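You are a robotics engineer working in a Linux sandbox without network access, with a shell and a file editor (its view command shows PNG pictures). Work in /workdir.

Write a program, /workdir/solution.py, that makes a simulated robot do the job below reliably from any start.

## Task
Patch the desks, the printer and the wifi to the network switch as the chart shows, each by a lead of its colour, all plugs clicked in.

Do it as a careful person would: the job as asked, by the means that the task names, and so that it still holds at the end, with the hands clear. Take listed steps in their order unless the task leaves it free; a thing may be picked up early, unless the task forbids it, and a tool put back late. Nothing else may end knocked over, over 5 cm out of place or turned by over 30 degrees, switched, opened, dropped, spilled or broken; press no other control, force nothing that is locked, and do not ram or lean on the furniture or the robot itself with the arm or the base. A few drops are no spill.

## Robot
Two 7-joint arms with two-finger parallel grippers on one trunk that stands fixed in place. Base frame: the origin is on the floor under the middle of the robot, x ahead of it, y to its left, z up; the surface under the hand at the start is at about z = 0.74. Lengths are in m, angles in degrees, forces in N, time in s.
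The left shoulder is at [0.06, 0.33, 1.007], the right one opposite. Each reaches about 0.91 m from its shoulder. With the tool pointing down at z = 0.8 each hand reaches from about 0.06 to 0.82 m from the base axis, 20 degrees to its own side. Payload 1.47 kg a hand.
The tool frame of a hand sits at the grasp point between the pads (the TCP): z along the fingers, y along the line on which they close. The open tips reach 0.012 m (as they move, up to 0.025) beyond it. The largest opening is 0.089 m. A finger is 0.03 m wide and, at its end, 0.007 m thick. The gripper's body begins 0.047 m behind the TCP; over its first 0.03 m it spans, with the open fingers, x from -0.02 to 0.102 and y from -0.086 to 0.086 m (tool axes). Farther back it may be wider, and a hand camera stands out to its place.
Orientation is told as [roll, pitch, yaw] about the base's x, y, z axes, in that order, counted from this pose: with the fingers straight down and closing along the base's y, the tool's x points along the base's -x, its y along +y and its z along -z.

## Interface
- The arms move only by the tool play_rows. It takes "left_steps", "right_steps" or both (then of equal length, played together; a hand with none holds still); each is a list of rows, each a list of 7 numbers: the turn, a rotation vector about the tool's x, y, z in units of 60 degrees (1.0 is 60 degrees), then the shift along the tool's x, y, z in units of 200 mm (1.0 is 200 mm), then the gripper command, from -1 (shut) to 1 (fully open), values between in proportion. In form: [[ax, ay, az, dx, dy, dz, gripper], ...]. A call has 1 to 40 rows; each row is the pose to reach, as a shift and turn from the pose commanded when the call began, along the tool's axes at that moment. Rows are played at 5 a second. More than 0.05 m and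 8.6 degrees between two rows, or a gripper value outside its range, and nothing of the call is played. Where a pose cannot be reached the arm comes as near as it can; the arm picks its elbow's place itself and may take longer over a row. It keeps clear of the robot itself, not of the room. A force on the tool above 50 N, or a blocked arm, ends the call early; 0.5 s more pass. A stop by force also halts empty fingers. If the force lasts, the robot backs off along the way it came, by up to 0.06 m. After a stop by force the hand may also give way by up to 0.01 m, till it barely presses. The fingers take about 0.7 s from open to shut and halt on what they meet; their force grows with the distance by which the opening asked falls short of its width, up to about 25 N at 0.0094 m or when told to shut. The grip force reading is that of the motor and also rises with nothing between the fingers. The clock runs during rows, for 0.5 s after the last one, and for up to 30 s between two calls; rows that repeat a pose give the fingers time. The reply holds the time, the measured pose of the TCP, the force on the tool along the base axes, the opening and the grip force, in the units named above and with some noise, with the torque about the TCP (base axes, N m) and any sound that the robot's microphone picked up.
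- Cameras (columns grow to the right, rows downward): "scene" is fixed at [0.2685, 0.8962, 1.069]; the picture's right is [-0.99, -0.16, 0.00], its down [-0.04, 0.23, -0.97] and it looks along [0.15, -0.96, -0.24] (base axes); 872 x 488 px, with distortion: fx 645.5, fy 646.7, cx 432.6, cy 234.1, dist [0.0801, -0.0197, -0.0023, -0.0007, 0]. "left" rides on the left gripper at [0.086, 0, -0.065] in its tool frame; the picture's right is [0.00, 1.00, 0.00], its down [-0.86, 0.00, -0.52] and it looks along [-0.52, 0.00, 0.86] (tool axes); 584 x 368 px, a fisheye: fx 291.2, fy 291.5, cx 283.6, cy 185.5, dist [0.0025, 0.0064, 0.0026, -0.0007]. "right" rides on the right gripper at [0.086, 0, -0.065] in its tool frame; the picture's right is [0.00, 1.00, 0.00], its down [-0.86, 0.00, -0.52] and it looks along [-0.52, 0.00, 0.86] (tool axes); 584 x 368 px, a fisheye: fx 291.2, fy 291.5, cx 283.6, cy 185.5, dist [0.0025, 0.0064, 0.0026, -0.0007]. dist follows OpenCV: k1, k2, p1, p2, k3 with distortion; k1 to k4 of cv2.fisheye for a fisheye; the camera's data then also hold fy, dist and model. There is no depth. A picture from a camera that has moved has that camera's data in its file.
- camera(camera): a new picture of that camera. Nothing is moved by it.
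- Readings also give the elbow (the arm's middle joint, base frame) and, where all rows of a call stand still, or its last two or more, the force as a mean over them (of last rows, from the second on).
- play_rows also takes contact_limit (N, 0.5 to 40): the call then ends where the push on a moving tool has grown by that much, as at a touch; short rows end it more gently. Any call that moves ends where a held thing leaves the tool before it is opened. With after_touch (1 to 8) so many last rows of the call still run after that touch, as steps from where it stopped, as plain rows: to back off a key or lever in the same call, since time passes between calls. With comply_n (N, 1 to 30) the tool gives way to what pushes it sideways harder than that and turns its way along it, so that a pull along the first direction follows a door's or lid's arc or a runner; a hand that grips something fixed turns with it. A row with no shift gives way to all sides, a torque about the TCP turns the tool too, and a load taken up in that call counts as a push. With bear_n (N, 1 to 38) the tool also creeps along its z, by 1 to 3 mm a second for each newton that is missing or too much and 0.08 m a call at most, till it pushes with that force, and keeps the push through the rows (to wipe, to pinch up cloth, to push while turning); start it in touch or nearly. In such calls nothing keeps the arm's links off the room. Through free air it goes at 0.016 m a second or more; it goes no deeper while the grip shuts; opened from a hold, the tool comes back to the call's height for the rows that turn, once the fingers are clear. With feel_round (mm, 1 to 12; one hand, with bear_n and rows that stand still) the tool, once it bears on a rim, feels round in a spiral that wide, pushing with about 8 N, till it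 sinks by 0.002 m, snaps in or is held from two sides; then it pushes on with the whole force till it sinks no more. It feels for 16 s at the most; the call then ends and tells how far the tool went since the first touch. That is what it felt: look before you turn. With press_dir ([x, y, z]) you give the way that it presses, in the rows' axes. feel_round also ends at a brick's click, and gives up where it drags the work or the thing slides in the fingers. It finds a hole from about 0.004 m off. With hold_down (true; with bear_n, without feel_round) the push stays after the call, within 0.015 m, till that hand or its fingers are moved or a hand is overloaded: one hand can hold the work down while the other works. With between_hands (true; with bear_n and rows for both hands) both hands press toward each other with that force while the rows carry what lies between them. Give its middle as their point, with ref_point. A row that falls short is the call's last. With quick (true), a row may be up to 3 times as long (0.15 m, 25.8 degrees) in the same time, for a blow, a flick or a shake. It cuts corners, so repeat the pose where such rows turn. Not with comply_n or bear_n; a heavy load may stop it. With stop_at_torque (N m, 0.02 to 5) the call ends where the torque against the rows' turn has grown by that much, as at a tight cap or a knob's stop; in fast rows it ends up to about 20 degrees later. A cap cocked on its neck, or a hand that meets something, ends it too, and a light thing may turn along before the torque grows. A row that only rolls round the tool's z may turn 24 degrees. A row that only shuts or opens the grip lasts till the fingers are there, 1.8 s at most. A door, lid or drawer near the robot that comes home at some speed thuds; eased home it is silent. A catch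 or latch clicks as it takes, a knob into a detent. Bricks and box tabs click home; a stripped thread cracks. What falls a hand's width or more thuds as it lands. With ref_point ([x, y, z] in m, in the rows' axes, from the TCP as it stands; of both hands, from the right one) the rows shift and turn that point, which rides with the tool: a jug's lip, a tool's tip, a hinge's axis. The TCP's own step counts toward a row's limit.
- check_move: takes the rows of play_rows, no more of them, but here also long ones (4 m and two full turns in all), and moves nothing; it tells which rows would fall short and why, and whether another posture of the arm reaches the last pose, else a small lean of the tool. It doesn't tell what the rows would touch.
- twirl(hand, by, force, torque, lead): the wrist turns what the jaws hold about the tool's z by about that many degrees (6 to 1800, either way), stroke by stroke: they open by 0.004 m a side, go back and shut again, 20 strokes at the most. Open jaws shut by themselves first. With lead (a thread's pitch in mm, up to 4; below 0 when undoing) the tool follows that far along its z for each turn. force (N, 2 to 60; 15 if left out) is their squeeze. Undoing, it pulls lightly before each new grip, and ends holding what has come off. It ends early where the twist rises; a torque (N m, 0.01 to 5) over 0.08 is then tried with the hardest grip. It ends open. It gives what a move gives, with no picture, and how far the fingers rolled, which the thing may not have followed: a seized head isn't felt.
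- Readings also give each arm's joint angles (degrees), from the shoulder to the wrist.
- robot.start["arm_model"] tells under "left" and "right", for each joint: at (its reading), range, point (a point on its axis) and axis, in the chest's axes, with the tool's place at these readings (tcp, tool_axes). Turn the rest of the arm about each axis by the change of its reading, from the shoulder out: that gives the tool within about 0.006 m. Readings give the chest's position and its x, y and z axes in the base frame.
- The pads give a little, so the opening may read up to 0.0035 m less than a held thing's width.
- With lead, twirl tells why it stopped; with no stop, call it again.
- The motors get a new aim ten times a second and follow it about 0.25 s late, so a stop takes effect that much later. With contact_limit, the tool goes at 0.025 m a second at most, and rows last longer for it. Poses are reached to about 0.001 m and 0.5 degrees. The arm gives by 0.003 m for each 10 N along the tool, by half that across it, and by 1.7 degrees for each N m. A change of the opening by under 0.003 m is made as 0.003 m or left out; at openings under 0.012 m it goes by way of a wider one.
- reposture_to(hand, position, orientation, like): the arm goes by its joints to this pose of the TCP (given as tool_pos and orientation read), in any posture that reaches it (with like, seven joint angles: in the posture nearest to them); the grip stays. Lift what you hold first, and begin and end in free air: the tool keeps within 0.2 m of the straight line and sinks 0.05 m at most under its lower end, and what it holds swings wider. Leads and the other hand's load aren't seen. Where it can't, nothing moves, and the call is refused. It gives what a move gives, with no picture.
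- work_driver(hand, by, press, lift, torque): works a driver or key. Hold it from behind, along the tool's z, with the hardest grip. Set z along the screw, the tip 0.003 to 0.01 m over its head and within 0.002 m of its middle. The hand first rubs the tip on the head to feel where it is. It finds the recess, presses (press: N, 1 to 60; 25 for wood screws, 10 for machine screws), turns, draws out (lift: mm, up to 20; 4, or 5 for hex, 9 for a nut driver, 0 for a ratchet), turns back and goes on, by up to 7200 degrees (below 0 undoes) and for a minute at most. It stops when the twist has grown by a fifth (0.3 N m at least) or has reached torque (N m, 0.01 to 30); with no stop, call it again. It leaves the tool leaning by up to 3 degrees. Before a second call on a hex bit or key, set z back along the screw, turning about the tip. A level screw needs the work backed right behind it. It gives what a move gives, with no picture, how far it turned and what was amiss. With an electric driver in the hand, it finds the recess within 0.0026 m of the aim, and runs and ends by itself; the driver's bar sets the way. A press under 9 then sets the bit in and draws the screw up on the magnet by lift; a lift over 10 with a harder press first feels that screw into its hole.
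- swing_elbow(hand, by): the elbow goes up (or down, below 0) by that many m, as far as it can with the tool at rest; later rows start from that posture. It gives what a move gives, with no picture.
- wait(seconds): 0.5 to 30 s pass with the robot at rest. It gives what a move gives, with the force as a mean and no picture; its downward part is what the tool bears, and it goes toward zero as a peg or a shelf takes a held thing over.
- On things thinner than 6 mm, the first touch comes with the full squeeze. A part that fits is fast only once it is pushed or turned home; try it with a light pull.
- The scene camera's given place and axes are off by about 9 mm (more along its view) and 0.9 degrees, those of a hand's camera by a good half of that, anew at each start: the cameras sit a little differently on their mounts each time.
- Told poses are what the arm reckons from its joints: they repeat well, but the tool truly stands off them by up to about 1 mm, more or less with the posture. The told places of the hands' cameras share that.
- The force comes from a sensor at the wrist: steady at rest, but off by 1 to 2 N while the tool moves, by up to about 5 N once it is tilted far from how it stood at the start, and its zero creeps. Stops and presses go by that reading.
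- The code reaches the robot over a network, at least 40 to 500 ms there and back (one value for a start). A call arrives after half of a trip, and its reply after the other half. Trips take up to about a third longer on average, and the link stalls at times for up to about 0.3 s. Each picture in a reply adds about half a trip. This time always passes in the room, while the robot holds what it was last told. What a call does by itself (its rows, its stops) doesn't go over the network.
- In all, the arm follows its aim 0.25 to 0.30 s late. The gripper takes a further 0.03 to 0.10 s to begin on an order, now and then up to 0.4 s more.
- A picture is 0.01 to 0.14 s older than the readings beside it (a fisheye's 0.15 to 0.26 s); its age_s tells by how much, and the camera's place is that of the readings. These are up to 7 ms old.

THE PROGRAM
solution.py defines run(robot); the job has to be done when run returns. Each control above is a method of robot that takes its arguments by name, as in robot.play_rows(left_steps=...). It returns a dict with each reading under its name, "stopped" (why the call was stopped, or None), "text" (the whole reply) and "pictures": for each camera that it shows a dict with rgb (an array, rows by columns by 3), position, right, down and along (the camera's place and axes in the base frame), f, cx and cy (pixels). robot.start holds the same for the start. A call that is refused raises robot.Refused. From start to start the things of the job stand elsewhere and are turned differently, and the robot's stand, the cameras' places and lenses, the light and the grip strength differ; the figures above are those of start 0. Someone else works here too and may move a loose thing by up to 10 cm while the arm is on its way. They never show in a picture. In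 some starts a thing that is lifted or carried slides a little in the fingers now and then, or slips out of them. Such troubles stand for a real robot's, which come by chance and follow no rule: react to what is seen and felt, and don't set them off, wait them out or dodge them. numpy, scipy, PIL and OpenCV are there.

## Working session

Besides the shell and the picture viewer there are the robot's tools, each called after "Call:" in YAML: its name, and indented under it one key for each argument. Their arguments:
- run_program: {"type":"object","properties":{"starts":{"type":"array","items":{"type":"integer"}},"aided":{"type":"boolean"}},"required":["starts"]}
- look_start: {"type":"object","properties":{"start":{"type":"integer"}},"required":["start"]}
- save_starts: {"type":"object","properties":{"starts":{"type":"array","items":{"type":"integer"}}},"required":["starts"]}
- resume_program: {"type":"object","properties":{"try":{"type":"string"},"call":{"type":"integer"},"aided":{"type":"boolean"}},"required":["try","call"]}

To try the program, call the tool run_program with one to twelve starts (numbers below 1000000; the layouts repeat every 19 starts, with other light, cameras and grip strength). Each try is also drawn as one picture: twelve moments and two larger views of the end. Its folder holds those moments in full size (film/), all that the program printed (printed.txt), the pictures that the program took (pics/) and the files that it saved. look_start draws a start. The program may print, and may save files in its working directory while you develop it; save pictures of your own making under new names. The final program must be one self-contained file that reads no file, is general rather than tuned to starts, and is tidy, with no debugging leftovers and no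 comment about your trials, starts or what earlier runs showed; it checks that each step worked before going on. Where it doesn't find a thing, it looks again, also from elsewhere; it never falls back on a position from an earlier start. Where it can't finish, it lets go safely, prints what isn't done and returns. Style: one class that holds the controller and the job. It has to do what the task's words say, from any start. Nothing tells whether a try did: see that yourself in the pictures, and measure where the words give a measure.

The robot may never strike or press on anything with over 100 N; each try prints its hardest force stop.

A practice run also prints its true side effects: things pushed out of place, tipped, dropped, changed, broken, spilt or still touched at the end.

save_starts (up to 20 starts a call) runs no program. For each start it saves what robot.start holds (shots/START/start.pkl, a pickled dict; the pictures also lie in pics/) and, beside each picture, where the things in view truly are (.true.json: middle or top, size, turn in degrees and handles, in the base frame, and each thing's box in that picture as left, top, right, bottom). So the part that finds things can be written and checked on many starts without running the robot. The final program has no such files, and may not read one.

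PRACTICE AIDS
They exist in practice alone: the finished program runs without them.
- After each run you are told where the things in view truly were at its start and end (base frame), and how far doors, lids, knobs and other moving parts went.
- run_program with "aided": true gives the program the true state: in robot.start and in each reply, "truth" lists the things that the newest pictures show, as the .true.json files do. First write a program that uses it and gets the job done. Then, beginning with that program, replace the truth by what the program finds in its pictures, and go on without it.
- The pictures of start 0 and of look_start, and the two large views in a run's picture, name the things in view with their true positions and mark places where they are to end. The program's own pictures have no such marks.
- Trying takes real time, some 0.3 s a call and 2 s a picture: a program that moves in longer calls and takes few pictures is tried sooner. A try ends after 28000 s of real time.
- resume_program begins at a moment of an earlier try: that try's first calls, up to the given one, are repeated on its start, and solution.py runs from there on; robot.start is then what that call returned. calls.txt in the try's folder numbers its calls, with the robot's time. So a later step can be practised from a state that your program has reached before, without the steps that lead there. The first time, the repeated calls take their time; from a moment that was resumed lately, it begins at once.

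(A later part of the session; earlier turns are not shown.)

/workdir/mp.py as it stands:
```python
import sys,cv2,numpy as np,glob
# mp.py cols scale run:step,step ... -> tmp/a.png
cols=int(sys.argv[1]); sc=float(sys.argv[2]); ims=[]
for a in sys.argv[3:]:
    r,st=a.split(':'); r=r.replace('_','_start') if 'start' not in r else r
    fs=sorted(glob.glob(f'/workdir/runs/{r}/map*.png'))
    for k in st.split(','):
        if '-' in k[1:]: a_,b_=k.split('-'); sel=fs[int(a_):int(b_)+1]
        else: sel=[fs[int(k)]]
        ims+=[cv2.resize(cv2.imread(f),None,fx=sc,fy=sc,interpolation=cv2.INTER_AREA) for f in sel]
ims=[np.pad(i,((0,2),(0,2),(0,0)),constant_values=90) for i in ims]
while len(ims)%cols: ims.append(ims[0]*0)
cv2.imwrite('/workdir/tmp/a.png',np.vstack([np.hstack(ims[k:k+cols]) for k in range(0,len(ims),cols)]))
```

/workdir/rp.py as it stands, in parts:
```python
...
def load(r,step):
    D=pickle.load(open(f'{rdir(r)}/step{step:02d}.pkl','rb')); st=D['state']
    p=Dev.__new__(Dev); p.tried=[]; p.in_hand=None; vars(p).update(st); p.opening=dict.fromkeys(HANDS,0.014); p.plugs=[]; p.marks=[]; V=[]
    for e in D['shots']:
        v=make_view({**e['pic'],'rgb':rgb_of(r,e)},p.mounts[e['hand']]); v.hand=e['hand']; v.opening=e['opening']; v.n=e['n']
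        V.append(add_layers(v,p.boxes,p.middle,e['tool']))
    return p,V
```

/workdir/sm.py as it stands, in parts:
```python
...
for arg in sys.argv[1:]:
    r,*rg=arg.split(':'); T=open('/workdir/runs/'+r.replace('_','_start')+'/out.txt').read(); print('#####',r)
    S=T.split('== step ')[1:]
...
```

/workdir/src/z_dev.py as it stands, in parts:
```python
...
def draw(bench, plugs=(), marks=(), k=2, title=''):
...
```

Call:
run_program:
  starts: [77,79,80,81,83,84,85,89,91,93,1914]

```text
start 77: the program ran to its end; ended at 1987 s after 1042 calls; force stops 0; side effects: none; picture: runs/028_start77/film.png
truly, at the start (base frame, m): blue patch lead middle [0.41, 0.197, 0.743]; blue plug middle [0.532, 0.199, 0.746], turned -97.0 degrees; blue plug middle [0.537, 0.164, 0.746], turned -98.0 degrees; blue patch lead middle [0.574, -0.141, 0.743]; blue plug middle [0.658, -0.16, 0.746], turned -58.0 degrees; blue plug middle [0.679, -0.194, 0.746], turned -58.0 degrees; blue patch lead middle [0.527, 0.464, 0.743]; blue plug middle [0.65, 0.498, 0.746], turned -83.0 degrees; blue plug middle [0.654, 0.458, 0.746], turned -83.0 degrees; green patch lead middle [0.431, 0.008, 0.743]; green plug middle [0.553, 0.045, 0.746], turned -82.0 degrees; green plug middle [0.558, 0.005, 0.746], turned -82.0 degrees; green patch lead middle [0.487, 0.222, 0.747]; green plug middle [0.61, 0.241, 0.746], turned -91.0 degrees; green plug middle [0.609, 0.201, 0.746], turned -91.0 degrees; green patch lead middle [0.443, -0.224, 0.743]
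truly, at the end (base frame, m): blue patch lead middle [0.55, 0.22, 0.767]; blue plug middle [0.638, 0.383, 0.779], turned -88.0 degrees; blue plug middle [0.638, 0.058, 0.78], turned -91.0 degrees; blue patch lead middle [0.537, 0.251, 0.765]; blue plug middle [0.638, 0.355, 0.78], turned -90.0 degrees; blue plug middle [0.638, 0.113, 0.78], turned -90.0 degrees; blue patch lead middle [0.549, 0.162, 0.774]; blue plug middle [0.638, 0.327, 0.78], turned -88.0 degrees; blue plug middle [0.638, 0.002, 0.78], turned -90.0 degrees; green patch lead middle [0.551, 0.11, 0.761]; green plug middle [0.638, 0.271, 0.78], turned -89.0 degrees; green plug middle [0.638, -0.054, 0.78], turned -92.0 degrees; green patch lead middle [0.525, 0.139, 0.763]; green plug middle [0.638, 0.243, 0.78], turned -90.0 degrees; green plug middle [0.638, 0.03, 0.78], turned -92.0 degrees; green patch lead middle [0.525, 0.191, 0.76]
END steps=21 seated=16 t=1987.1 real=2815 cpu=224

start 79: the program ran to its end; ended at 1701 s after 979 calls; force stops 0; side effects: none; picture: runs/028_start79/film.png
truly, at the start (base frame, m): blue patch lead middle [0.462, 0.081, 0.743]; blue plug middle [0.585, 0.116, 0.746], turned -83.0 degrees; blue plug middle [0.589, 0.077, 0.746], turned -80.0 degrees; blue patch lead middle [0.463, -0.17, 0.743]; blue plug middle [0.587, -0.141, 0.746], turned -86.0 degrees; blue plug middle [0.59, -0.181, 0.746], turned -86.0 degrees; blue patch lead middle [0.387, 0.311, 0.743]; blue plug middle [0.493, 0.382, 0.746], turned -65.0 degrees; blue plug middle [0.51, 0.345, 0.746], turned -65.0 degrees; green patch lead middle [0.442, -0.04, 0.744]; green plug middle [0.562, -0.061, 0.746], turned -110.0 degrees; green plug middle [0.56, -0.098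, 0.746], turned -110.0 degrees; green patch lead middle [0.459, 0.185, 0.743]; green plug middle [0.586, 0.195, 0.746], turned -95.0 degrees; green plug middle [0.582, 0.155, 0.746], turned -93.0 degrees; green patch lead middle [0.528, -0.219, 0.743]
truly, at the end (base frame, m): blue patch lead middle [0.549, 0.122, 0.762]; blue plug middle [0.638, 0.283, 0.78], turned -88.0 degrees; blue plug middle [0.638, -0.042, 0.78], turned -92.0 degrees; blue patch lead middle [0.55, 0.063, 0.765]; blue plug middle [0.638, 0.227, 0.78], turned -88.0 degrees; blue plug middle [0.638, -0.098, 0.78], turned -91.0 degrees; blue patch lead middle [0.529, 0.134, 0.765]; blue plug middle [0.638, 0.255, 0.78], turned -90.0 degrees; blue plug middle [0.637, 0.013, 0.78], turned -90.0 degrees; green patch lead middle [0.551, 0.009, 0.761]; green plug middle [0.638, 0.171, 0.78], turned -90.0 degrees; green plug middle [0.637, -0.154, 0.78], turned -91.0 degrees; green patch lead middle [0.527, 0.097, 0.764]; green plug middle [0.638, 0.199, 0.78], turned -89.0 degrees; green plug middle [0.638, -0.014, 0.78], turned -90.0 degrees; green patch lead middle [0.526, 0.026, 0.767]
END steps=19 seated=16 t=1701.0 real=2526 cpu=193

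start 80: the program ran to its end; ended at 1486 s after 872 calls; force stops 0; side effects: none; picture: runs/028_start80/film.png
truly, at the start (base frame, m): blue patch lead middle [0.486, 0.079, 0.743]; blue plug middle [0.61, 0.106, 0.746], turned -86.0 degrees; blue plug middle [0.612, 0.066, 0.746], turned -86.0 degrees; blue patch lead middle [0.477, -0.161, 0.743]; blue plug middle [0.603, -0.145, 0.746], turned -91.0 degrees; blue plug middle [0.602, -0.185, 0.746], turned -92.0 degrees; blue patch lead middle [0.559, 0.42, 0.743]; blue plug middle [0.677, 0.374, 0.746], turned -120.0 degrees; blue plug middle [0.657, 0.34, 0.746], turned -120.0 degrees; green patch lead middle [0.429, -0.068, 0.743]; green plug middle [0.556, -0.067, 0.746], turned -99.0 degrees; green plug middle [0.55, -0.106, 0.746], turned -99.0 degrees; green patch lead middle [0.431, 0.17, 0.743]; green plug middle [0.554, 0.202, 0.746], turned -84.0 degrees; green plug middle [0.558, 0.163, 0.746], turned -84.0 degrees; green patch lead middle [0.525, -0.306, 0.743]
truly, at the end (base frame, m): blue patch lead middle [0.55, 0.064, 0.764]; blue plug middle [0.638, 0.227, 0.78], turned -89.0 degrees; blue plug middle [0.638, -0.098, 0.78], turned -90.0 degrees; blue patch lead middle [0.551, 0.12, 0.762]; blue plug middle [0.638, 0.283, 0.78], turned -89.0 degrees; blue plug middle [0.638, -0.042, 0.78], turned -91.0 degrees; blue patch lead middle [0.529, 0.134, 0.766]; blue plug middle [0.638, 0.255, 0.78], turned -89.0 degrees; blue plug middle [0.638, 0.013, 0.78], turned -90.0 degrees; green patch lead middle [0.525, 0.092, 0.762]; green plug middle [0.638, 0.199, 0.78], turned -89.0 degrees; green plug middle [0.638, -0.015, 0.78], turned -90.0 degrees; green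 patch lead middle [0.55, 0.008, 0.761]; green plug middle [0.638, 0.171, 0.779], turned -90.0 degrees; green plug middle [0.638, -0.154, 0.78], turned -91.0 degrees; green patch lead middle [0.525, 0.036, 0.764]
END steps=16 seated=16 t=1486.2 real=2221 cpu=168

start 81: the program ran to its end; ended at 1828 s after 1020 calls; force stops 0; side effects: none; picture: runs/028_start81/film.png
truly, at the start (base frame, m): blue patch lead middle [0.444, 0.12, 0.744]; blue plug middle [0.566, 0.164, 0.746], turned -79.0 degrees; blue plug middle [0.568, 0.125, 0.746], turned -78.0 degrees; blue patch lead middle [0.447, -0.102, 0.743]; blue plug middle [0.572, -0.078, 0.746], turned -88.0 degrees; blue plug middle [0.573, -0.118, 0.746], turned -88.0 degrees; blue patch lead middle [0.394, 0.454, 0.743]; blue plug middle [0.507, 0.397, 0.746], turned -125.0 degrees; blue plug middle [0.484, 0.364, 0.746], turned -126.0 degrees; green patch lead middle [0.458, -0.006, 0.743]; green plug middle [0.584, 0.007, 0.746], turned -94.0 degrees; green plug middle [0.582, -0.033, 0.746], turned -94.0 degrees; green patch lead middle [0.442, 0.235, 0.743]; green plug middle [0.569, 0.242, 0.746], turned -96.0 degrees; green plug middle [0.565, 0.202, 0.746], turned -96.0 degrees; green patch lead middle [0.503, -0.204, 0.743]
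truly, at the end (base frame, m): blue patch lead middle [0.551, 0.169, 0.761]; blue plug middle [0.638, 0.333, 0.78], turned -88.0 degrees; blue plug middle [0.638, 0.008, 0.78], turned -92.0 degrees; blue patch lead middle [0.551, 0.113, 0.762]; blue plug middle [0.638, 0.277, 0.78], turned -87.0 degrees; blue plug middle [0.638, -0.048, 0.779], turned -91.0 degrees; blue patch lead middle [0.529, 0.183, 0.765]; blue plug middle [0.638, 0.305, 0.78], turned -89.0 degrees; blue plug middle [0.638, 0.064, 0.78], turned -91.0 degrees; green patch lead middle [0.525, 0.142, 0.762]; green plug middle [0.638, 0.249, 0.78], turned -89.0 degrees; green plug middle [0.638, 0.036, 0.78], turned -91.0 degrees; green patch lead middle [0.549, 0.058, 0.766]; green plug middle [0.638, 0.221, 0.78], turned -89.0 degrees; green plug middle [0.638, -0.104, 0.78], turned -91.0 degrees; green patch lead middle [0.524, 0.086, 0.766]
END steps=19 seated=16 t=1827.8 real=2652 cpu=198

start 83: the program ran to its end; ended at 1898 s after 1146 calls; force stops 0; side effects: none; picture: runs/028_start83/film.png
truly, at the start (base frame, m): blue patch lead middle [0.386, 0.221, 0.745]; blue plug middle [0.502, 0.158, 0.746], turned -125.0 degrees; blue plug middle [0.462, 0.122, 0.746], turned -131.0 degrees; blue patch lead middle [0.412, -0.08, 0.743]; blue plug middle [0.541, -0.089, 0.746], turned -116.0 degrees; blue plug middle [0.523, -0.125, 0.746], turned -116.0 degrees; blue patch lead middle [0.502, 0.399, 0.743]; blue plug middle [0.613, 0.459, 0.746], turned -69.0 degrees; blue plug middle [0.627, 0.422, 0.746], turned -69.0 degrees; green patch lead middle [0.353, -0.025, 0.743]; green plug middle [0.48, -0.014, 0.746], turned -94.0 degrees; green plug middle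 [0.477, -0.054, 0.746], turned -94.0 degrees; green patch lead middle [0.351, 0.265, 0.744]; green plug middle [0.475, 0.247, 0.746], turned -109.0 degrees; green plug middle [0.469, 0.217, 0.747], turned -104.0 degrees; green patch lead middle [0.494, -0.284, 0.743]
truly, at the end (base frame, m): blue patch lead middle [0.5, 0.113, 0.76]; blue plug middle [0.588, 0.277, 0.78], turned -88.0 degrees; blue plug middle [0.588, -0.048, 0.78], turned -92.0 degrees; blue patch lead middle [0.5, 0.169, 0.764]; blue plug middle [0.588, 0.333, 0.78], turned -88.0 degrees; blue plug middle [0.588, 0.008, 0.78], turned -92.0 degrees; blue patch lead middle [0.481, 0.184, 0.767]; blue plug middle [0.588, 0.305, 0.78], turned -90.0 degrees; blue plug middle [0.588, 0.063, 0.78], turned -90.0 degrees; green patch lead middle [0.475, 0.086, 0.762]; green plug middle [0.588, 0.193, 0.78], turned -88.0 degrees; green plug middle [0.588, -0.02, 0.78], turned -90.0 degrees; green patch lead middle [0.499, 0.057, 0.761]; green plug middle [0.588, 0.221, 0.78], turned -88.0 degrees; green plug middle [0.588, -0.104, 0.78], turned -91.0 degrees; green patch lead middle [0.475, 0.141, 0.764]
END steps=24 seated=16 t=1898.0 real=2915 cpu=234

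start 84: the program ran to its end; ended at 1518 s after 942 calls; force stops 0; side effects: none; picture: runs/028_start84/film.png
truly, at the start (base frame, m): blue patch lead middle [0.291, 0.147, 0.743]; blue plug middle [0.415, 0.181, 0.746], turned -83.0 degrees; blue plug middle [0.416, 0.126, 0.746], turned -90.0 degrees; blue patch lead middle [0.449, -0.272, 0.743]; blue plug middle [0.553, -0.199, 0.746], turned -64.0 degrees; blue plug middle [0.57, -0.235, 0.746], turned -64.0 degrees; blue patch lead middle [0.377, 0.349, 0.743]; blue plug middle [0.486, 0.414, 0.746], turned -68.0 degrees; blue plug middle [0.501, 0.377, 0.746], turned -68.0 degrees; green patch lead middle [0.311, 0.017, 0.747]; green plug middle [0.435, -0.017, 0.747], turned -114.0 degrees; green plug middle [0.414, -0.056, 0.747], turned -116.0 degrees; green patch lead middle [0.365, 0.128, 0.744]; green plug middle [0.488, 0.161, 0.746], turned -81.0 degrees; green plug middle [0.491, 0.122, 0.746], turned -85.0 degrees; green patch lead middle [0.307, -0.151, 0.743]
truly, at the end (base frame, m): blue patch lead middle [0.449, 0.114, 0.771]; blue plug middle [0.538, 0.277, 0.78], turned -89.0 degrees; blue plug middle [0.538, -0.048, 0.78], turned -91.0 degrees; blue patch lead middle [0.45, 0.17, 0.77]; blue plug middle [0.538, 0.333, 0.78], turned -89.0 degrees; blue plug middle [0.538, 0.008, 0.78], turned -91.0 degrees; blue patch lead middle [0.428, 0.183, 0.767]; blue plug middle [0.537, 0.305, 0.78], turned -88.0 degrees; blue plug middle [0.538, 0.063, 0.78], turned -90.0 degrees; green patch lead middle [0.45, 0.058, 0.765]; green plug middle [0.538, 0.221, 0.78], turned -88.0 degrees; green plug middle [0.538, -0.104, 0.78], turned -92.0 degrees; green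 patch lead middle [0.425, 0.143, 0.761]; green plug middle [0.538, 0.249, 0.78], turned -89.0 degrees; green plug middle [0.537, 0.036, 0.78], turned -93.0 degrees; green patch lead middle [0.425, 0.086, 0.761]
END steps=18 seated=16 t=1518.0 real=2539 cpu=161

start 85: the program ran to its end; ended at 1770 s after 903 calls; force stops 0; side effects: none; picture: runs/028_start85/film.png
truly, at the start (base frame, m): blue patch lead middle [0.407, 0.159, 0.743]; blue plug middle [0.533, 0.173, 0.746], turned -93.0 degrees; blue plug middle [0.531, 0.133, 0.746], turned -93.0 degrees; blue patch lead middle [0.473, -0.081, 0.743]; blue plug middle [0.6, -0.078, 0.746], turned -97.0 degrees; blue plug middle [0.595, -0.118, 0.746], turned -97.0 degrees; blue patch lead middle [0.437, 0.462, 0.743]; blue plug middle [0.563, 0.45, 0.746], turned -104.0 degrees; blue plug middle [0.553, 0.412, 0.746], turned -104.0 degrees; green patch lead middle [0.462, -0.01, 0.743]; green plug middle [0.588, 0.001, 0.746], turned -94.0 degrees; green plug middle [0.585, -0.039, 0.746], turned -94.0 degrees; green patch lead middle [0.433, 0.247, 0.743]; green plug middle [0.56, 0.251, 0.746], turned -97.0 degrees; green plug middle [0.555, 0.212, 0.746], turned -97.0 degrees; green patch lead middle [0.455, -0.294, 0.743]
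truly, at the end (base frame, m): blue patch lead middle [0.55, 0.113, 0.766]; blue plug middle [0.638, 0.277, 0.78], turned -89.0 degrees; blue plug middle [0.638, -0.048, 0.779], turned -91.0 degrees; blue patch lead middle [0.55, 0.17, 0.76]; blue plug middle [0.638, 0.333, 0.78], turned -88.0 degrees; blue plug middle [0.637, 0.008, 0.78], turned -93.0 degrees; blue patch lead middle [0.529, 0.184, 0.766]; blue plug middle [0.638, 0.305, 0.78], turned -89.0 degrees; blue plug middle [0.638, 0.063, 0.779], turned -90.0 degrees; green patch lead middle [0.551, 0.058, 0.761]; green plug middle [0.638, 0.221, 0.78], turned -89.0 degrees; green plug middle [0.638, -0.104, 0.78], turned -91.0 degrees; green patch lead middle [0.525, 0.143, 0.763]; green plug middle [0.638, 0.249, 0.78], turned -89.0 degrees; green plug middle [0.638, 0.036, 0.78], turned -90.0 degrees; green patch lead middle [0.525, 0.087, 0.765]
END steps=17 seated=16 t=1769.9 real=2427 cpu=168

start 89: the program ran to its end; ended at 1875 s after 905 calls; force stops 0; side effects: none; picture: runs/028_start89/film.png
truly, at the start (base frame, m): blue patch lead middle [0.367, 0.151, 0.748]; blue plug middle [0.48, 0.096, 0.747], turned -126.0 degrees; blue plug middle [0.447, 0.047, 0.748], turned -136.0 degrees; blue patch lead middle [0.472, -0.178, 0.743]; blue plug middle [0.594, -0.143, 0.746], turned -83.0 degrees; blue plug middle [0.599, -0.182, 0.746], turned -83.0 degrees; blue patch lead middle [0.529, 0.339, 0.743]; blue plug middle [0.653, 0.365, 0.746], turned -87.0 degrees; blue plug middle [0.655, 0.325, 0.746], turned -87.0 degrees; green patch lead middle [0.429, -0.068, 0.743]; green plug middle [0.554, -0.05, 0.746], turned -91.0 degrees; green plug middle [0.554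, -0.09, 0.746], turned -91.0 degrees; green patch lead middle [0.432, 0.139, 0.746]; green plug middle [0.55, 0.123, 0.747], turned -107.0 degrees; green plug middle [0.56, 0.143, 0.746], turned -84.0 degrees; green patch lead middle [0.43, -0.26, 0.743]
truly, at the end (base frame, m): blue patch lead middle [0.549, 0.119, 0.767]; blue plug middle [0.638, 0.283, 0.78], turned -88.0 degrees; blue plug middle [0.638, -0.042, 0.78], turned -91.0 degrees; blue patch lead middle [0.551, 0.065, 0.763]; blue plug middle [0.638, 0.227, 0.78], turned -89.0 degrees; blue plug middle [0.638, -0.098, 0.78], turned -92.0 degrees; blue patch lead middle [0.529, 0.132, 0.768]; blue plug middle [0.638, 0.255, 0.78], turned -90.0 degrees; blue plug middle [0.638, 0.014, 0.78], turned -90.0 degrees; green patch lead middle [0.55, 0.008, 0.761]; green plug middle [0.638, 0.171, 0.78], turned -88.0 degrees; green plug middle [0.638, -0.154, 0.78], turned -91.0 degrees; green patch lead middle [0.524, 0.093, 0.766]; green plug middle [0.637, 0.199, 0.78], turned -90.0 degrees; green plug middle [0.638, -0.015, 0.78], turned -90.0 degrees; green patch lead middle [0.525, 0.036, 0.762]
END steps=17 seated=16 t=1874.5 real=2669 cpu=195

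start 91: the program ran to its end; ended at 3103 s after 1631 calls; force stops 0; side effects: none; picture: runs/028_start91/film.png
truly, at the start (base frame, m): blue patch lead middle [0.31, 0.139, 0.743]; blue plug middle [0.436, 0.159, 0.746], turned -90.0 degrees; blue plug middle [0.436, 0.119, 0.746], turned -90.0 degrees; blue patch lead middle [0.473, -0.119, 0.749]; blue plug middle [0.553, -0.182, 0.746], turned -101.0 degrees; blue plug middle [0.544, -0.22, 0.746], turned -102.0 degrees; blue patch lead middle [0.374, 0.444, 0.744]; blue plug middle [0.496, 0.446, 0.747], turned 95.0 degrees; blue plug middle [0.492, 0.404, 0.746], turned 68.0 degrees; green patch lead middle [0.348, -0.068, 0.744]; green plug middle [0.472, -0.045, 0.746], turned -92.0 degrees; green plug middle [0.473, -0.081, 0.746], turned -85.0 degrees; green patch lead middle [0.392, 0.198, 0.743]; green plug middle [0.515, 0.198, 0.746], turned -90.0 degrees; green plug middle [0.515, 0.158, 0.746], turned -90.0 degrees; green patch lead middle [0.356, -0.121, 0.744]
truly, at the end (base frame, m): blue patch lead middle [0.451, 0.114, 0.764]; blue plug middle [0.538, 0.277, 0.78], turned -89.0 degrees; blue plug middle [0.538, -0.048, 0.78], turned -91.0 degrees; blue patch lead middle [0.369, 0.425, 0.744]; blue plug middle [0.378, 0.288, 0.746], turned -23.0 degrees; blue plug middle [0.509, 0.482, 0.746], turned 73.0 degrees; blue patch lead middle [0.451, 0.171, 0.773]; blue plug middle [0.538, 0.007, 0.78], turned 90.0 degrees; blue plug middle [0.538, 0.333, 0.78], turned 91.0 degrees; green patch lead middle [0.425, 0.14, 0.764]; green plug middle [0.538, 0.249, 0.78], turned -89.0 degrees; green plug middle [0.538, 0.035, 0.78], turned -90.0 degrees; green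 patch lead middle [0.448, 0.063, 0.767]; green plug middle [0.538, 0.221, 0.78], turned -89.0 degrees; green plug middle [0.537, -0.104, 0.78], turned -93.0 degrees; green patch lead middle [0.425, 0.085, 0.764]
END steps=36 seated=14 t=3102.4 real=5682 cpu=358

start 93: the program ran to its end; ended at 2850 s after 1408 calls; force stops 0; side effects: none; picture: runs/028_start93/film.png
truly, at the start (base frame, m): blue patch lead middle [0.427, 0.137, 0.743]; blue plug middle [0.554, 0.145, 0.746], turned -95.0 degrees; blue plug middle [0.55, 0.105, 0.746], turned -95.0 degrees; blue patch lead middle [0.46, -0.111, 0.744]; blue plug middle [0.587, -0.093, 0.746], turned -89.0 degrees; blue plug middle [0.584, -0.132, 0.746], turned -92.0 degrees; blue patch lead middle [0.416, 0.455, 0.743]; blue plug middle [0.532, 0.404, 0.746], turned -123.0 degrees; blue plug middle [0.51, 0.37, 0.746], turned -123.0 degrees; green patch lead middle [0.494, -0.006, 0.743]; green plug middle [0.621, -0.003, 0.746], turned -98.0 degrees; green plug middle [0.616, -0.043, 0.746], turned -98.0 degrees; green patch lead middle [0.501, 0.178, 0.743]; green plug middle [0.62, 0.193, 0.746], turned -78.0 degrees; green plug middle [0.628, 0.154, 0.746], turned -79.0 degrees; green patch lead middle [0.461, -0.166, 0.744]
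truly, at the end (base frame, m): blue patch lead middle [0.6, 0.17, 0.764]; blue plug middle [0.688, 0.333, 0.78], turned -88.0 degrees; blue plug middle [0.688, 0.008, 0.78], turned -92.0 degrees; blue patch lead middle [0.6, 0.115, 0.762]; blue plug middle [0.688, 0.277, 0.78], turned -88.0 degrees; blue plug middle [0.688, -0.048, 0.78], turned -92.0 degrees; blue patch lead middle [0.579, 0.185, 0.768]; blue plug middle [0.688, 0.305, 0.78], turned -88.0 degrees; blue plug middle [0.688, 0.064, 0.78], turned -92.0 degrees; green patch lead middle [0.589, 0.075, 0.766]; green plug middle [0.688, 0.193, 0.78], turned 92.0 degrees; green plug middle [0.688, -0.02, 0.78], turned 88.0 degrees; green patch lead middle [0.363, 0.195, 0.74]; green plug middle [0.475, 0.197, 0.749], turned 1.0 degrees; green plug middle [0.497, 0.185, 0.75], turned -1.0 degrees; green patch lead middle [0.598, 0.054, 0.76]
END steps=36 seated=14 t=2848.8 real=3849 cpu=361

start 1914: the program ran to its end; ended at 2278 s after 1078 calls; force stops 0; side effects: none; picture: runs/028_start1914/film.png
truly, at the start (base frame, m): blue patch lead middle [0.349, 0.092, 0.743]; blue plug middle [0.473, 0.116, 0.746], turned -88.0 degrees; blue plug middle [0.475, 0.076, 0.746], turned -88.0 degrees; blue patch lead middle [0.346, -0.172, 0.743]; blue plug middle [0.469, -0.141, 0.746], turned -85.0 degrees; blue plug middle [0.473, -0.181, 0.746], turned -85.0 degrees; blue patch lead middle [0.332, 0.354, 0.743]; blue plug middle [0.459, 0.355, 0.746], turned -98.0 degrees; blue plug middle [0.453, 0.315, 0.746], turned -99.0 degrees; green patch lead middle [0.316, -0.105, 0.743]; green plug middle [0.429, -0.048, 0.746], turned -72.0 degrees; green plug middle [0.442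, -0.086, 0.746], turned -72.0 degrees; green patch lead middle [0.328, 0.184, 0.743]; green plug middle [0.455, 0.194, 0.746], turned -95.0 degrees; green plug middle [0.451, 0.154, 0.746], turned -95.0 degrees; green patch lead middle [0.443, -0.283, 0.743]
truly, at the end (base frame, m): blue patch lead middle [0.449, 0.119, 0.768]; blue plug middle [0.537, 0.283, 0.78], turned -89.0 degrees; blue plug middle [0.538, -0.043, 0.78], turned -91.0 degrees; blue patch lead middle [0.451, 0.064, 0.761]; blue plug middle [0.538, 0.227, 0.78], turned -89.0 degrees; blue plug middle [0.538, -0.099, 0.78], turned -91.0 degrees; blue patch lead middle [0.359, 0.06, 0.753]; blue plug middle [0.325, 0.209, 0.746], turned 0.0 degrees; blue plug middle [0.506, 0.101, 0.751], turned -62.0 degrees; green patch lead middle [0.45, 0.007, 0.762]; green plug middle [0.538, 0.17, 0.78], turned -88.0 degrees; green plug middle [0.538, -0.155, 0.78], turned -91.0 degrees; green patch lead middle [0.425, 0.037, 0.761]; green plug middle [0.538, 0.143, 0.78], turned -89.0 degrees; green plug middle [0.537, -0.07, 0.78], turned -92.0 degrees; green patch lead middle [0.443, -0.283, 0.743]
END steps=20 seated=10 t=2276.9 real=3171 cpu=232
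```

```bash
cd /workdir; python3 sm.py 028_91 028_93 028_1914; python3 mp.py 4 0.55 028_93:0,2,4,6,8,10,12,14,16,18,20,22,24,28,32,35
```

```text
##### 028_91
0 s0 PATCHR7 L(0.50,0.08,z6,h-7) w14.4 fp(0.49,0.04,h-11) R(0.49,0.04,z6,h-11) w14.4 ok ok
1 s2 miss:g drawB lk33(0.25,0.16)>(0.19,0.12,17)c1.8 w4.4
2 s2 miss:g PATCHB2 R(0.39,0.13,z6,h14) w14.4 fp(0.38,0.16,h25) L(0.38,0.16,z6,h25) w14.8 ok ok
3 s4 miss:g drawB lk47(0.43,-0.08)>(0.36,-0.09,143)c8.7 w4.4
4 s4 w14.8
5 s4 swingrY lk9(0.42,0.32)>(0.30,0.13,105)c2.7 w4.4
6 s4 PATCHY6 L(0.48,0.29,z6,h14) w14.4 fp(0.32,0.06,h-74) R(0.32,0.06,z6,h-74) w14.4 ok ok
7 s6 drawG lk53(0.35,0.18)>(0.21,0.13,18)c4.0 w4.4
8 s6 PATCHG4 R(0.37,0.14,z6,h14) w14.4 fp(0.36,0.18,h21) L(0.36,0.18,z6,h21) w14.8 ok ok
9 s8 drawB lk47(0.35,-0.07)>(0.28,-0.00,126)c11. w4.4
10 s8 miss:g PATCHB0 L(0.34,-0.14,z10,h-37) w14.8 fp(0.37,-0.12,h-25) fp(0.37,-0.12,h-25) LAY_ASIDE
11 s8 miss:g w14.4
12 s8 swinglB rk7(0.28,-0.15)>(0.34,0.10,22)c4.9 w4.0
13 s8 miss:g drawB lk49(0.23,0.07)>(0.18,0.09,18)c6.4 w4.4
14 s8 miss:g PATCHB0 R(0.34,0.09,z6,h-55) w14.4 NOpartner NOpartner LAY_ASIDE
15 s8 miss:g PATCHB0 LF(0.30,0.04,z6,h-66) w14.8 NOpartner NOpartner LAY_ASIDE
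16 s8 miss:g drawG lk47(0.29,-0.12)>(0.22,-0.10,146)c2.9 w4.4
17 s8 miss:g PATCHB0 LF(0.28,0.05,z6,h-79) w14.4 NOpartner NOpartner LAY_ASIDE
18 s8 miss:g PATCHB0 LF(0.22,0.06,z8,h-103) w14.4 NOpartner NOpartner LAY_ASIDE
19 s8 miss:g unweaverG rk3(0.41,-0.09)>(0.38,-0.17,-28)c-6. w4.4
20 s8 miss:g PATCHG5 L(0.41,-0.14,z6,h-25) w14.4 fp(0.37,-0.20,h-38) R(0.37,-0.20,z6,h-38) w14.8 ok ok
21 s10 miss:g drawG rk35(0.27,-0.04)>(0.18,-0.11,9)c1.1 w4.4
22 s10 PATCHG3 L(0.37,-0.07,z6,h13) w14.4 fp(0.37,-0.15,h-4) R(0.37,-0.15,z6,h-4) w14.8 ok ok
23 s12 PATCHB0 LF(0.28,0.08,z6,h-82) w14.4 NOpartner NOpartner LAY_ASIDE
24 s12 w15.2
25 s12 w15.2
26 s12 swinglB lk7(0.43,0.43)>(0.55,0.49,173)c12. w4.8
27 s12 miss:b swingrB lk9(0.51,0.43)>(0.41,0.30,105)c5.2 w4.0
28 s12 swingrB lk3(0.42,0.27)>(0.32,0.23,104)c1.6 w4.4
29 s12 swinglB lk3(0.50,0.37)>(0.50,0.42,15)c0.8 w4.4
30 s12 PATCHB0 L(0.54,0.43,z6,h15) w14.4 fp(0.35,0.20,h-64) R(0.35,0.20,z7,h-64) w14.4 ok ok
31 s14 w14.8
32 s14 swinglB lk7(0.30,0.19)>(0.35,0.32,196)c3.3 w4.0
33 s14 PATCHB1 LF(0.40,0.30,z6,h-54) w14.4 fp(0.35,0.26,h-69) fp(0.42,0.15,h-121) LAY_ASIDE
34 s14 swingrB lk5(0.36,0.33)>(0.30,0.24,150)c2.9 w4.4
35 s14 swinglB lk7(0.30,0.25)>(0.45,0.48,217)c2.9 w4.4
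36 s14     if s.step >= (20 if DROPS else 36): raise KeyError('limit') KeyError: 'limit' END steps=36 seated=14 t=3102.4 real=5682 cpu=358
##### 028_93
0 s0 unweaverB rk3(0.54,-0.13)>(0.53,-0.18,-18)c-9. w4.5
1 s0 drawG lk49(0.39,-0.16)>(0.32,-0.15,154)c3.1 w4.5
2 s0 PATCHG4 L(0.52,-0.14,z6,h-14) w14.5 fp(0.50,-0.22,h-29) R(0.50,-0.22,z6,h-29) w14.5 ok ok
3 s2 PATCHB2 L(0.59,-0.09,z7,h2) w14.5 fp(0.56,-0.19,h-26) R(0.56,-0.19,z6,h-26) w14.5 ok ok
4 s4 drawB lk33(0.37,0.17)>(0.33,0.17,2)c3.2 w4.5
5 s4 PATCHB0 R(0.51,0.12,z7,h-5) w14.5 fp(0.51,0.16,h-2) L(0.51,0.16,z9,h-2) w15.2 w14.5 ok ok
6 s6 swingrB lk3(0.47,0.39)>(0.48,0.16,118)c2.1 w4.5
7 s6 swinglB lk3(0.54,0.37)>(0.52,0.40,33)c1.8 w4.5
8 s6 PATCHB1 L(0.56,0.42,z6,h38) w14.5 fp(0.51,0.13,h-57) R(0.51,0.13,z6,h-57) w14.5 ok ok
9 s8 drawG rk49(0.56,0.04)>(0.46,-0.19,-71)c11. w4.5 snag
10 s8 drawG rk45(0.56,0.02)>(0.47,-0.18,-63)c11. w4.5 snag
11 s8 drawG rk45(0.56,0.01)>(0.46,-0.18,-67)c11. w4.5 snag
12 s8 drawG lk35(0.57,0.00)>(0.45,-0.21,124)c12. w4.0 snag
13 s8 drawG lk51(0.43,-0.03)>(0.33,-0.10,192)c3.2 w4.5
14 s8 swinglG lk3(0.52,-0.01)>(0.45,0.09,61)c1.7 w4.5
15 s8 PATCHG5 R(0.51,-0.03,z6,h5) w14.5 fp(0.47,0.12,h58) L(0.47,0.12,z6,h58) w14.5 ok ok
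16 s10 drawG lk39(0.55,0.01)>(0.43,-0.20,109)c7.1 w4.5 snag
17 s10 drawG lk35(0.56,0.00)>(0.44,-0.21,116)c7.0 w4.5 snag
18 s10 drawG lk43(0.57,-0.01)>(0.44,-0.22,136)c7.2 w4.5 snag
19 s10 drawG rk43(0.55,0.00)>(0.42,-0.20,-67)c7.3 w4.5 snag
20 s10 drawG lk39(0.55,0.01)>(0.42,-0.20,104)c7.8 w4.5 snag
21 s10 drawG lk35(0.56,0.00)>(0.43,-0.21,117)c8.4 w4.5 snag
22 s10 drawG lk39(0.55,0.01)>(0.43,-0.20,112)c8.6 w4.5 snag
23 s10 drawG lk39(0.55,0.01)>(0.38,-0.16,103)c9.0 w4.0 snag
24 s10 drawG lk35(0.56,0.00)>(0.43,-0.21,121)c9.1 w4.5 snag
25 s10 drawG lk37(0.54,0.02)>(0.42,-0.19,100)c9.5 w0.0
26 s10 drawG rk43(0.55,0.01)>(0.42,-0.20,-64)c9.7 w4.5 snag
27 s10 drawY lk35(0.50,0.35)>(0.39,0.36,8)c10. w4.5
28 s10 drawG lk33(0.44,0.21)>(0.29,0.20,-6)c4.1 w4.5
29 s10 miss:g drawR lk49(0.45,0.04)>(0.34,-0.10,196)c4.3 w4.5
30 s10 miss:g PATCHR7 L(0.49,0.01,z6,h27) w14.7 fp(0.50,-0.02,h19) R(0.50,-0.02,z6,h19) w14.5 ok ok
31 s12 miss:g swingrY lk3(0.52,0.35)>(0.44,0.15,94)c2.5 w4.5
32 s12 miss:g PATCHY6 L(0.57,0.36,z7,h-6) w14.5 fp(0.43,0.11,h-102) R(0.43,0.11,z7,h-102) w14.5 ok ok
33 s14 miss:g NOadvance
34 s14 miss:g NOadvance
35 s14 miss:g NOadvance
36 s14 SHORT     if s.step >= (20 if DROPS else 36): raise KeyError('limit') KeyError: 'limit' END steps=36 seated=14 t=2848.8 real=3849 cpu=361
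##### 028_1914
0 s0 PATCHB2 L(0.47,-0.14,z6,h5) w14.4 fp(0.47,-0.18,h-1) R(0.47,-0.18,z6,h-1) w14.4 SLIP NOpresent LAY_ASIDE
1 s0 PATCHB2 L(0.45,-0.14,z7,h-42) w14.4 fp(0.46,-0.02,h10) R(0.46,-0.02,z6,h10) w14.4 ok ok
2 s2 PATCHG4 L(0.43,-0.05,z6,h16) w14.4 fp(0.44,-0.09,h10) R(0.44,-0.09,z6,h10) w14.4 SLIP ok LAY_ASIDE
3 s3 UNPLUG w14.7 POP LAY_ASIDE
4 s2 PATCHG4 RF(0.37,-0.06,z6,h64) w14.4 fp(0.30,-0.03,h59) L(0.30,-0.03,z8,h59) w14.7 ok ok
5 s4 drawG lk51(0.27,0.16)>(0.22,0.14,182)c1.8 w4.5
6 s4 PATCHG5 L(0.40,0.19,z6,h1) w14.4 fp(0.40,0.14,h-9) R(0.40,0.14,z7,h-9) w14.7 SLIP THUD NOpresent LAY_ASIDE
7 s4 miss:g swinglG lk3(0.35,0.19)>(0.30,0.27,31)c3.2 w4.5
8 s4 PATCHG5 R(0.39,0.19,z6,h10) w14.4 fp(0.34,0.29,h35) L(0.34,0.29,z7,h35) w14.4 ok ok
9 s6 drawY lk49(0.30,0.22)>(0.24,0.15,192)c2.1 w3.8
10 s6 PATCHY6 R(0.42,0.20,z7,h16) w14.4 fp(0.40,0.24,h24) L(0.40,0.24,z7,h24) w14.4 SLIP THUD NOpresent LAY_ASIDE
11 s6 PATCHY6 R(0.41,0.20,z7,h16) w14.4 fp(0.39,0.24,h25) L(0.39,0.24,z7,h25) w14.4 ok ok
12 s8 miss:b drawB lk55(0.32,0.06)>(0.21,0.13,-14)c4.1 w4.5
13 s8 PATCHB0 R(0.36,0.09,z6,h-19) w14.4 fp(0.36,0.12,h-14) L(0.36,0.12,z6,h-14) w14.7 SLIP NOpresent LAY_ASIDE
14 s8 drawB lk35(0.28,0.19)>(0.36,0.36,98)c2.3 w4.5
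15 s8 w14.4
16 s8 PATCHB0 LF(0.39,0.17,z6,h-84) w14.4 fp(0.31,0.17,h-93) R(0.31,0.17,z6,h-93) w14.4 ok ok
17 s10 swingrB lk3(0.41,0.32)>(0.28,0.10,102)c2.1 w4.5
18 s10 PATCHB1 L(0.44,0.32,z6,h20) w14.4 fp(0.29,0.07,h-81) R(0.29,0.07,z6,h-81) w14.4 SLIP ok LAY_ASIDE
19 s11 UNPLUG w14.7 POP LAY_ASIDE
20 s10     if s.step >= (20 if DROPS else 36): raise KeyError('limit') KeyError: 'limit' END steps=20 seated=10 t=2276.9 real=3171 cpu=232
```

View /workdir/tmp/a.png

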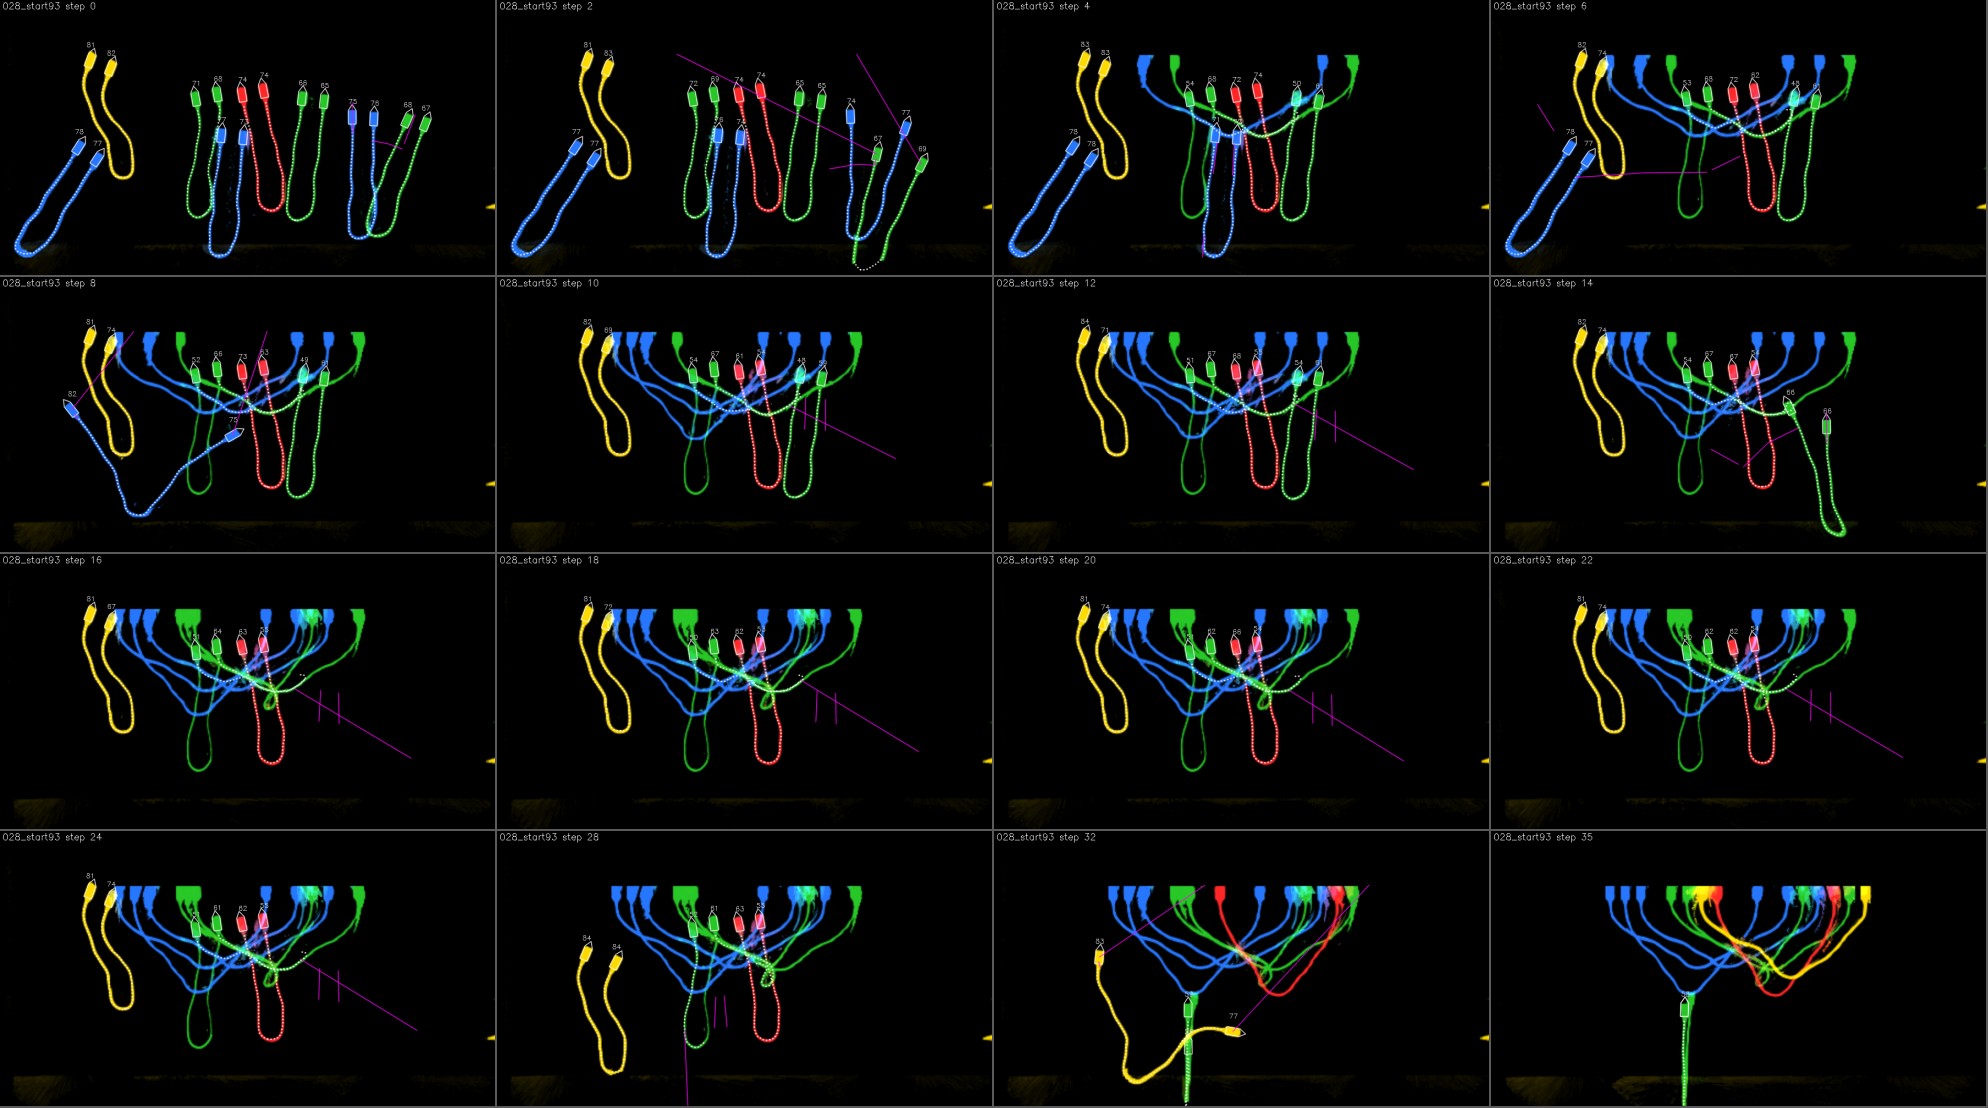

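```bash
cd /workdir && cat > dr.py <<'E'
import re,glob,sys,cv2,numpy as np,pickle
from types import SimpleNamespace
ims=[]
for d in sorted(sum([glob.glob(f'/workdir/runs/{r}_start*') for r in sys.argv[2:]],[])):
    T=open(d+'/out.txt').read().split('== step ')[1:]
    mid=pickle.load(open(d+'/step00.pkl','rb'))['state']['middle']
    for k,t in enumerate(T):
        m=re.search(r'DRAG draw.*index=(-?\d+).*route=\(\[(.*?)\], \[.*?\], \[(.*?)\]\)',t)
        f=f'{d}/map{k+1:02d}.png'
        if not m or not glob.glob(f): continue
        a,b=(np.array(m[i].split(),float) for i in (2,3)); L=np.linalg.norm((b-a)[:2])
        if L<float(sys.argv[1]) or ('start93' in d and a[0]>0.53): continue
        im=cv2.imread(f); px=lambda p:(int(900-(p[1]-mid[1]+0.45)*1000),int(500-(p[0]-mid[0]+0.40)*1000))
        cv2.line(im,px(a),px(b),(255,0,255),1)
        c=px(b+(a-b)/L*0.1); im=np.pad(im,((200,200),(200,200),(0,0)))[c[1]+60:c[1]+320,c[0]+85:c[0]+315].copy()
        im=cv2.resize(im,None,fx=0.72,fy=0.72,interpolation=cv2.INTER_AREA)
        cv2.putText(im,f"{d.split('start')[1]}:{k} k{m[1]} L{L*100:.0f} o{(mid[0]-0.35-b[0])*100:.0f}",(2,im.shape[0]-4),0,0.42,(255,255,255),1)
        ims.append(np.pad(im,((0,2),(0,2),(0,0)),constant_values=90))
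print(len(ims)); cols=11
while len(ims)%cols: ims.append(ims[0]*0)
cv2.imwrite('/workdir/tmp/a.png',np.vstack([np.hstack(ims[k:k+cols]) for k in range(0,len(ims),cols)]))
E
python3 dr.py 0.085 026 027 028
```

```text
100
```

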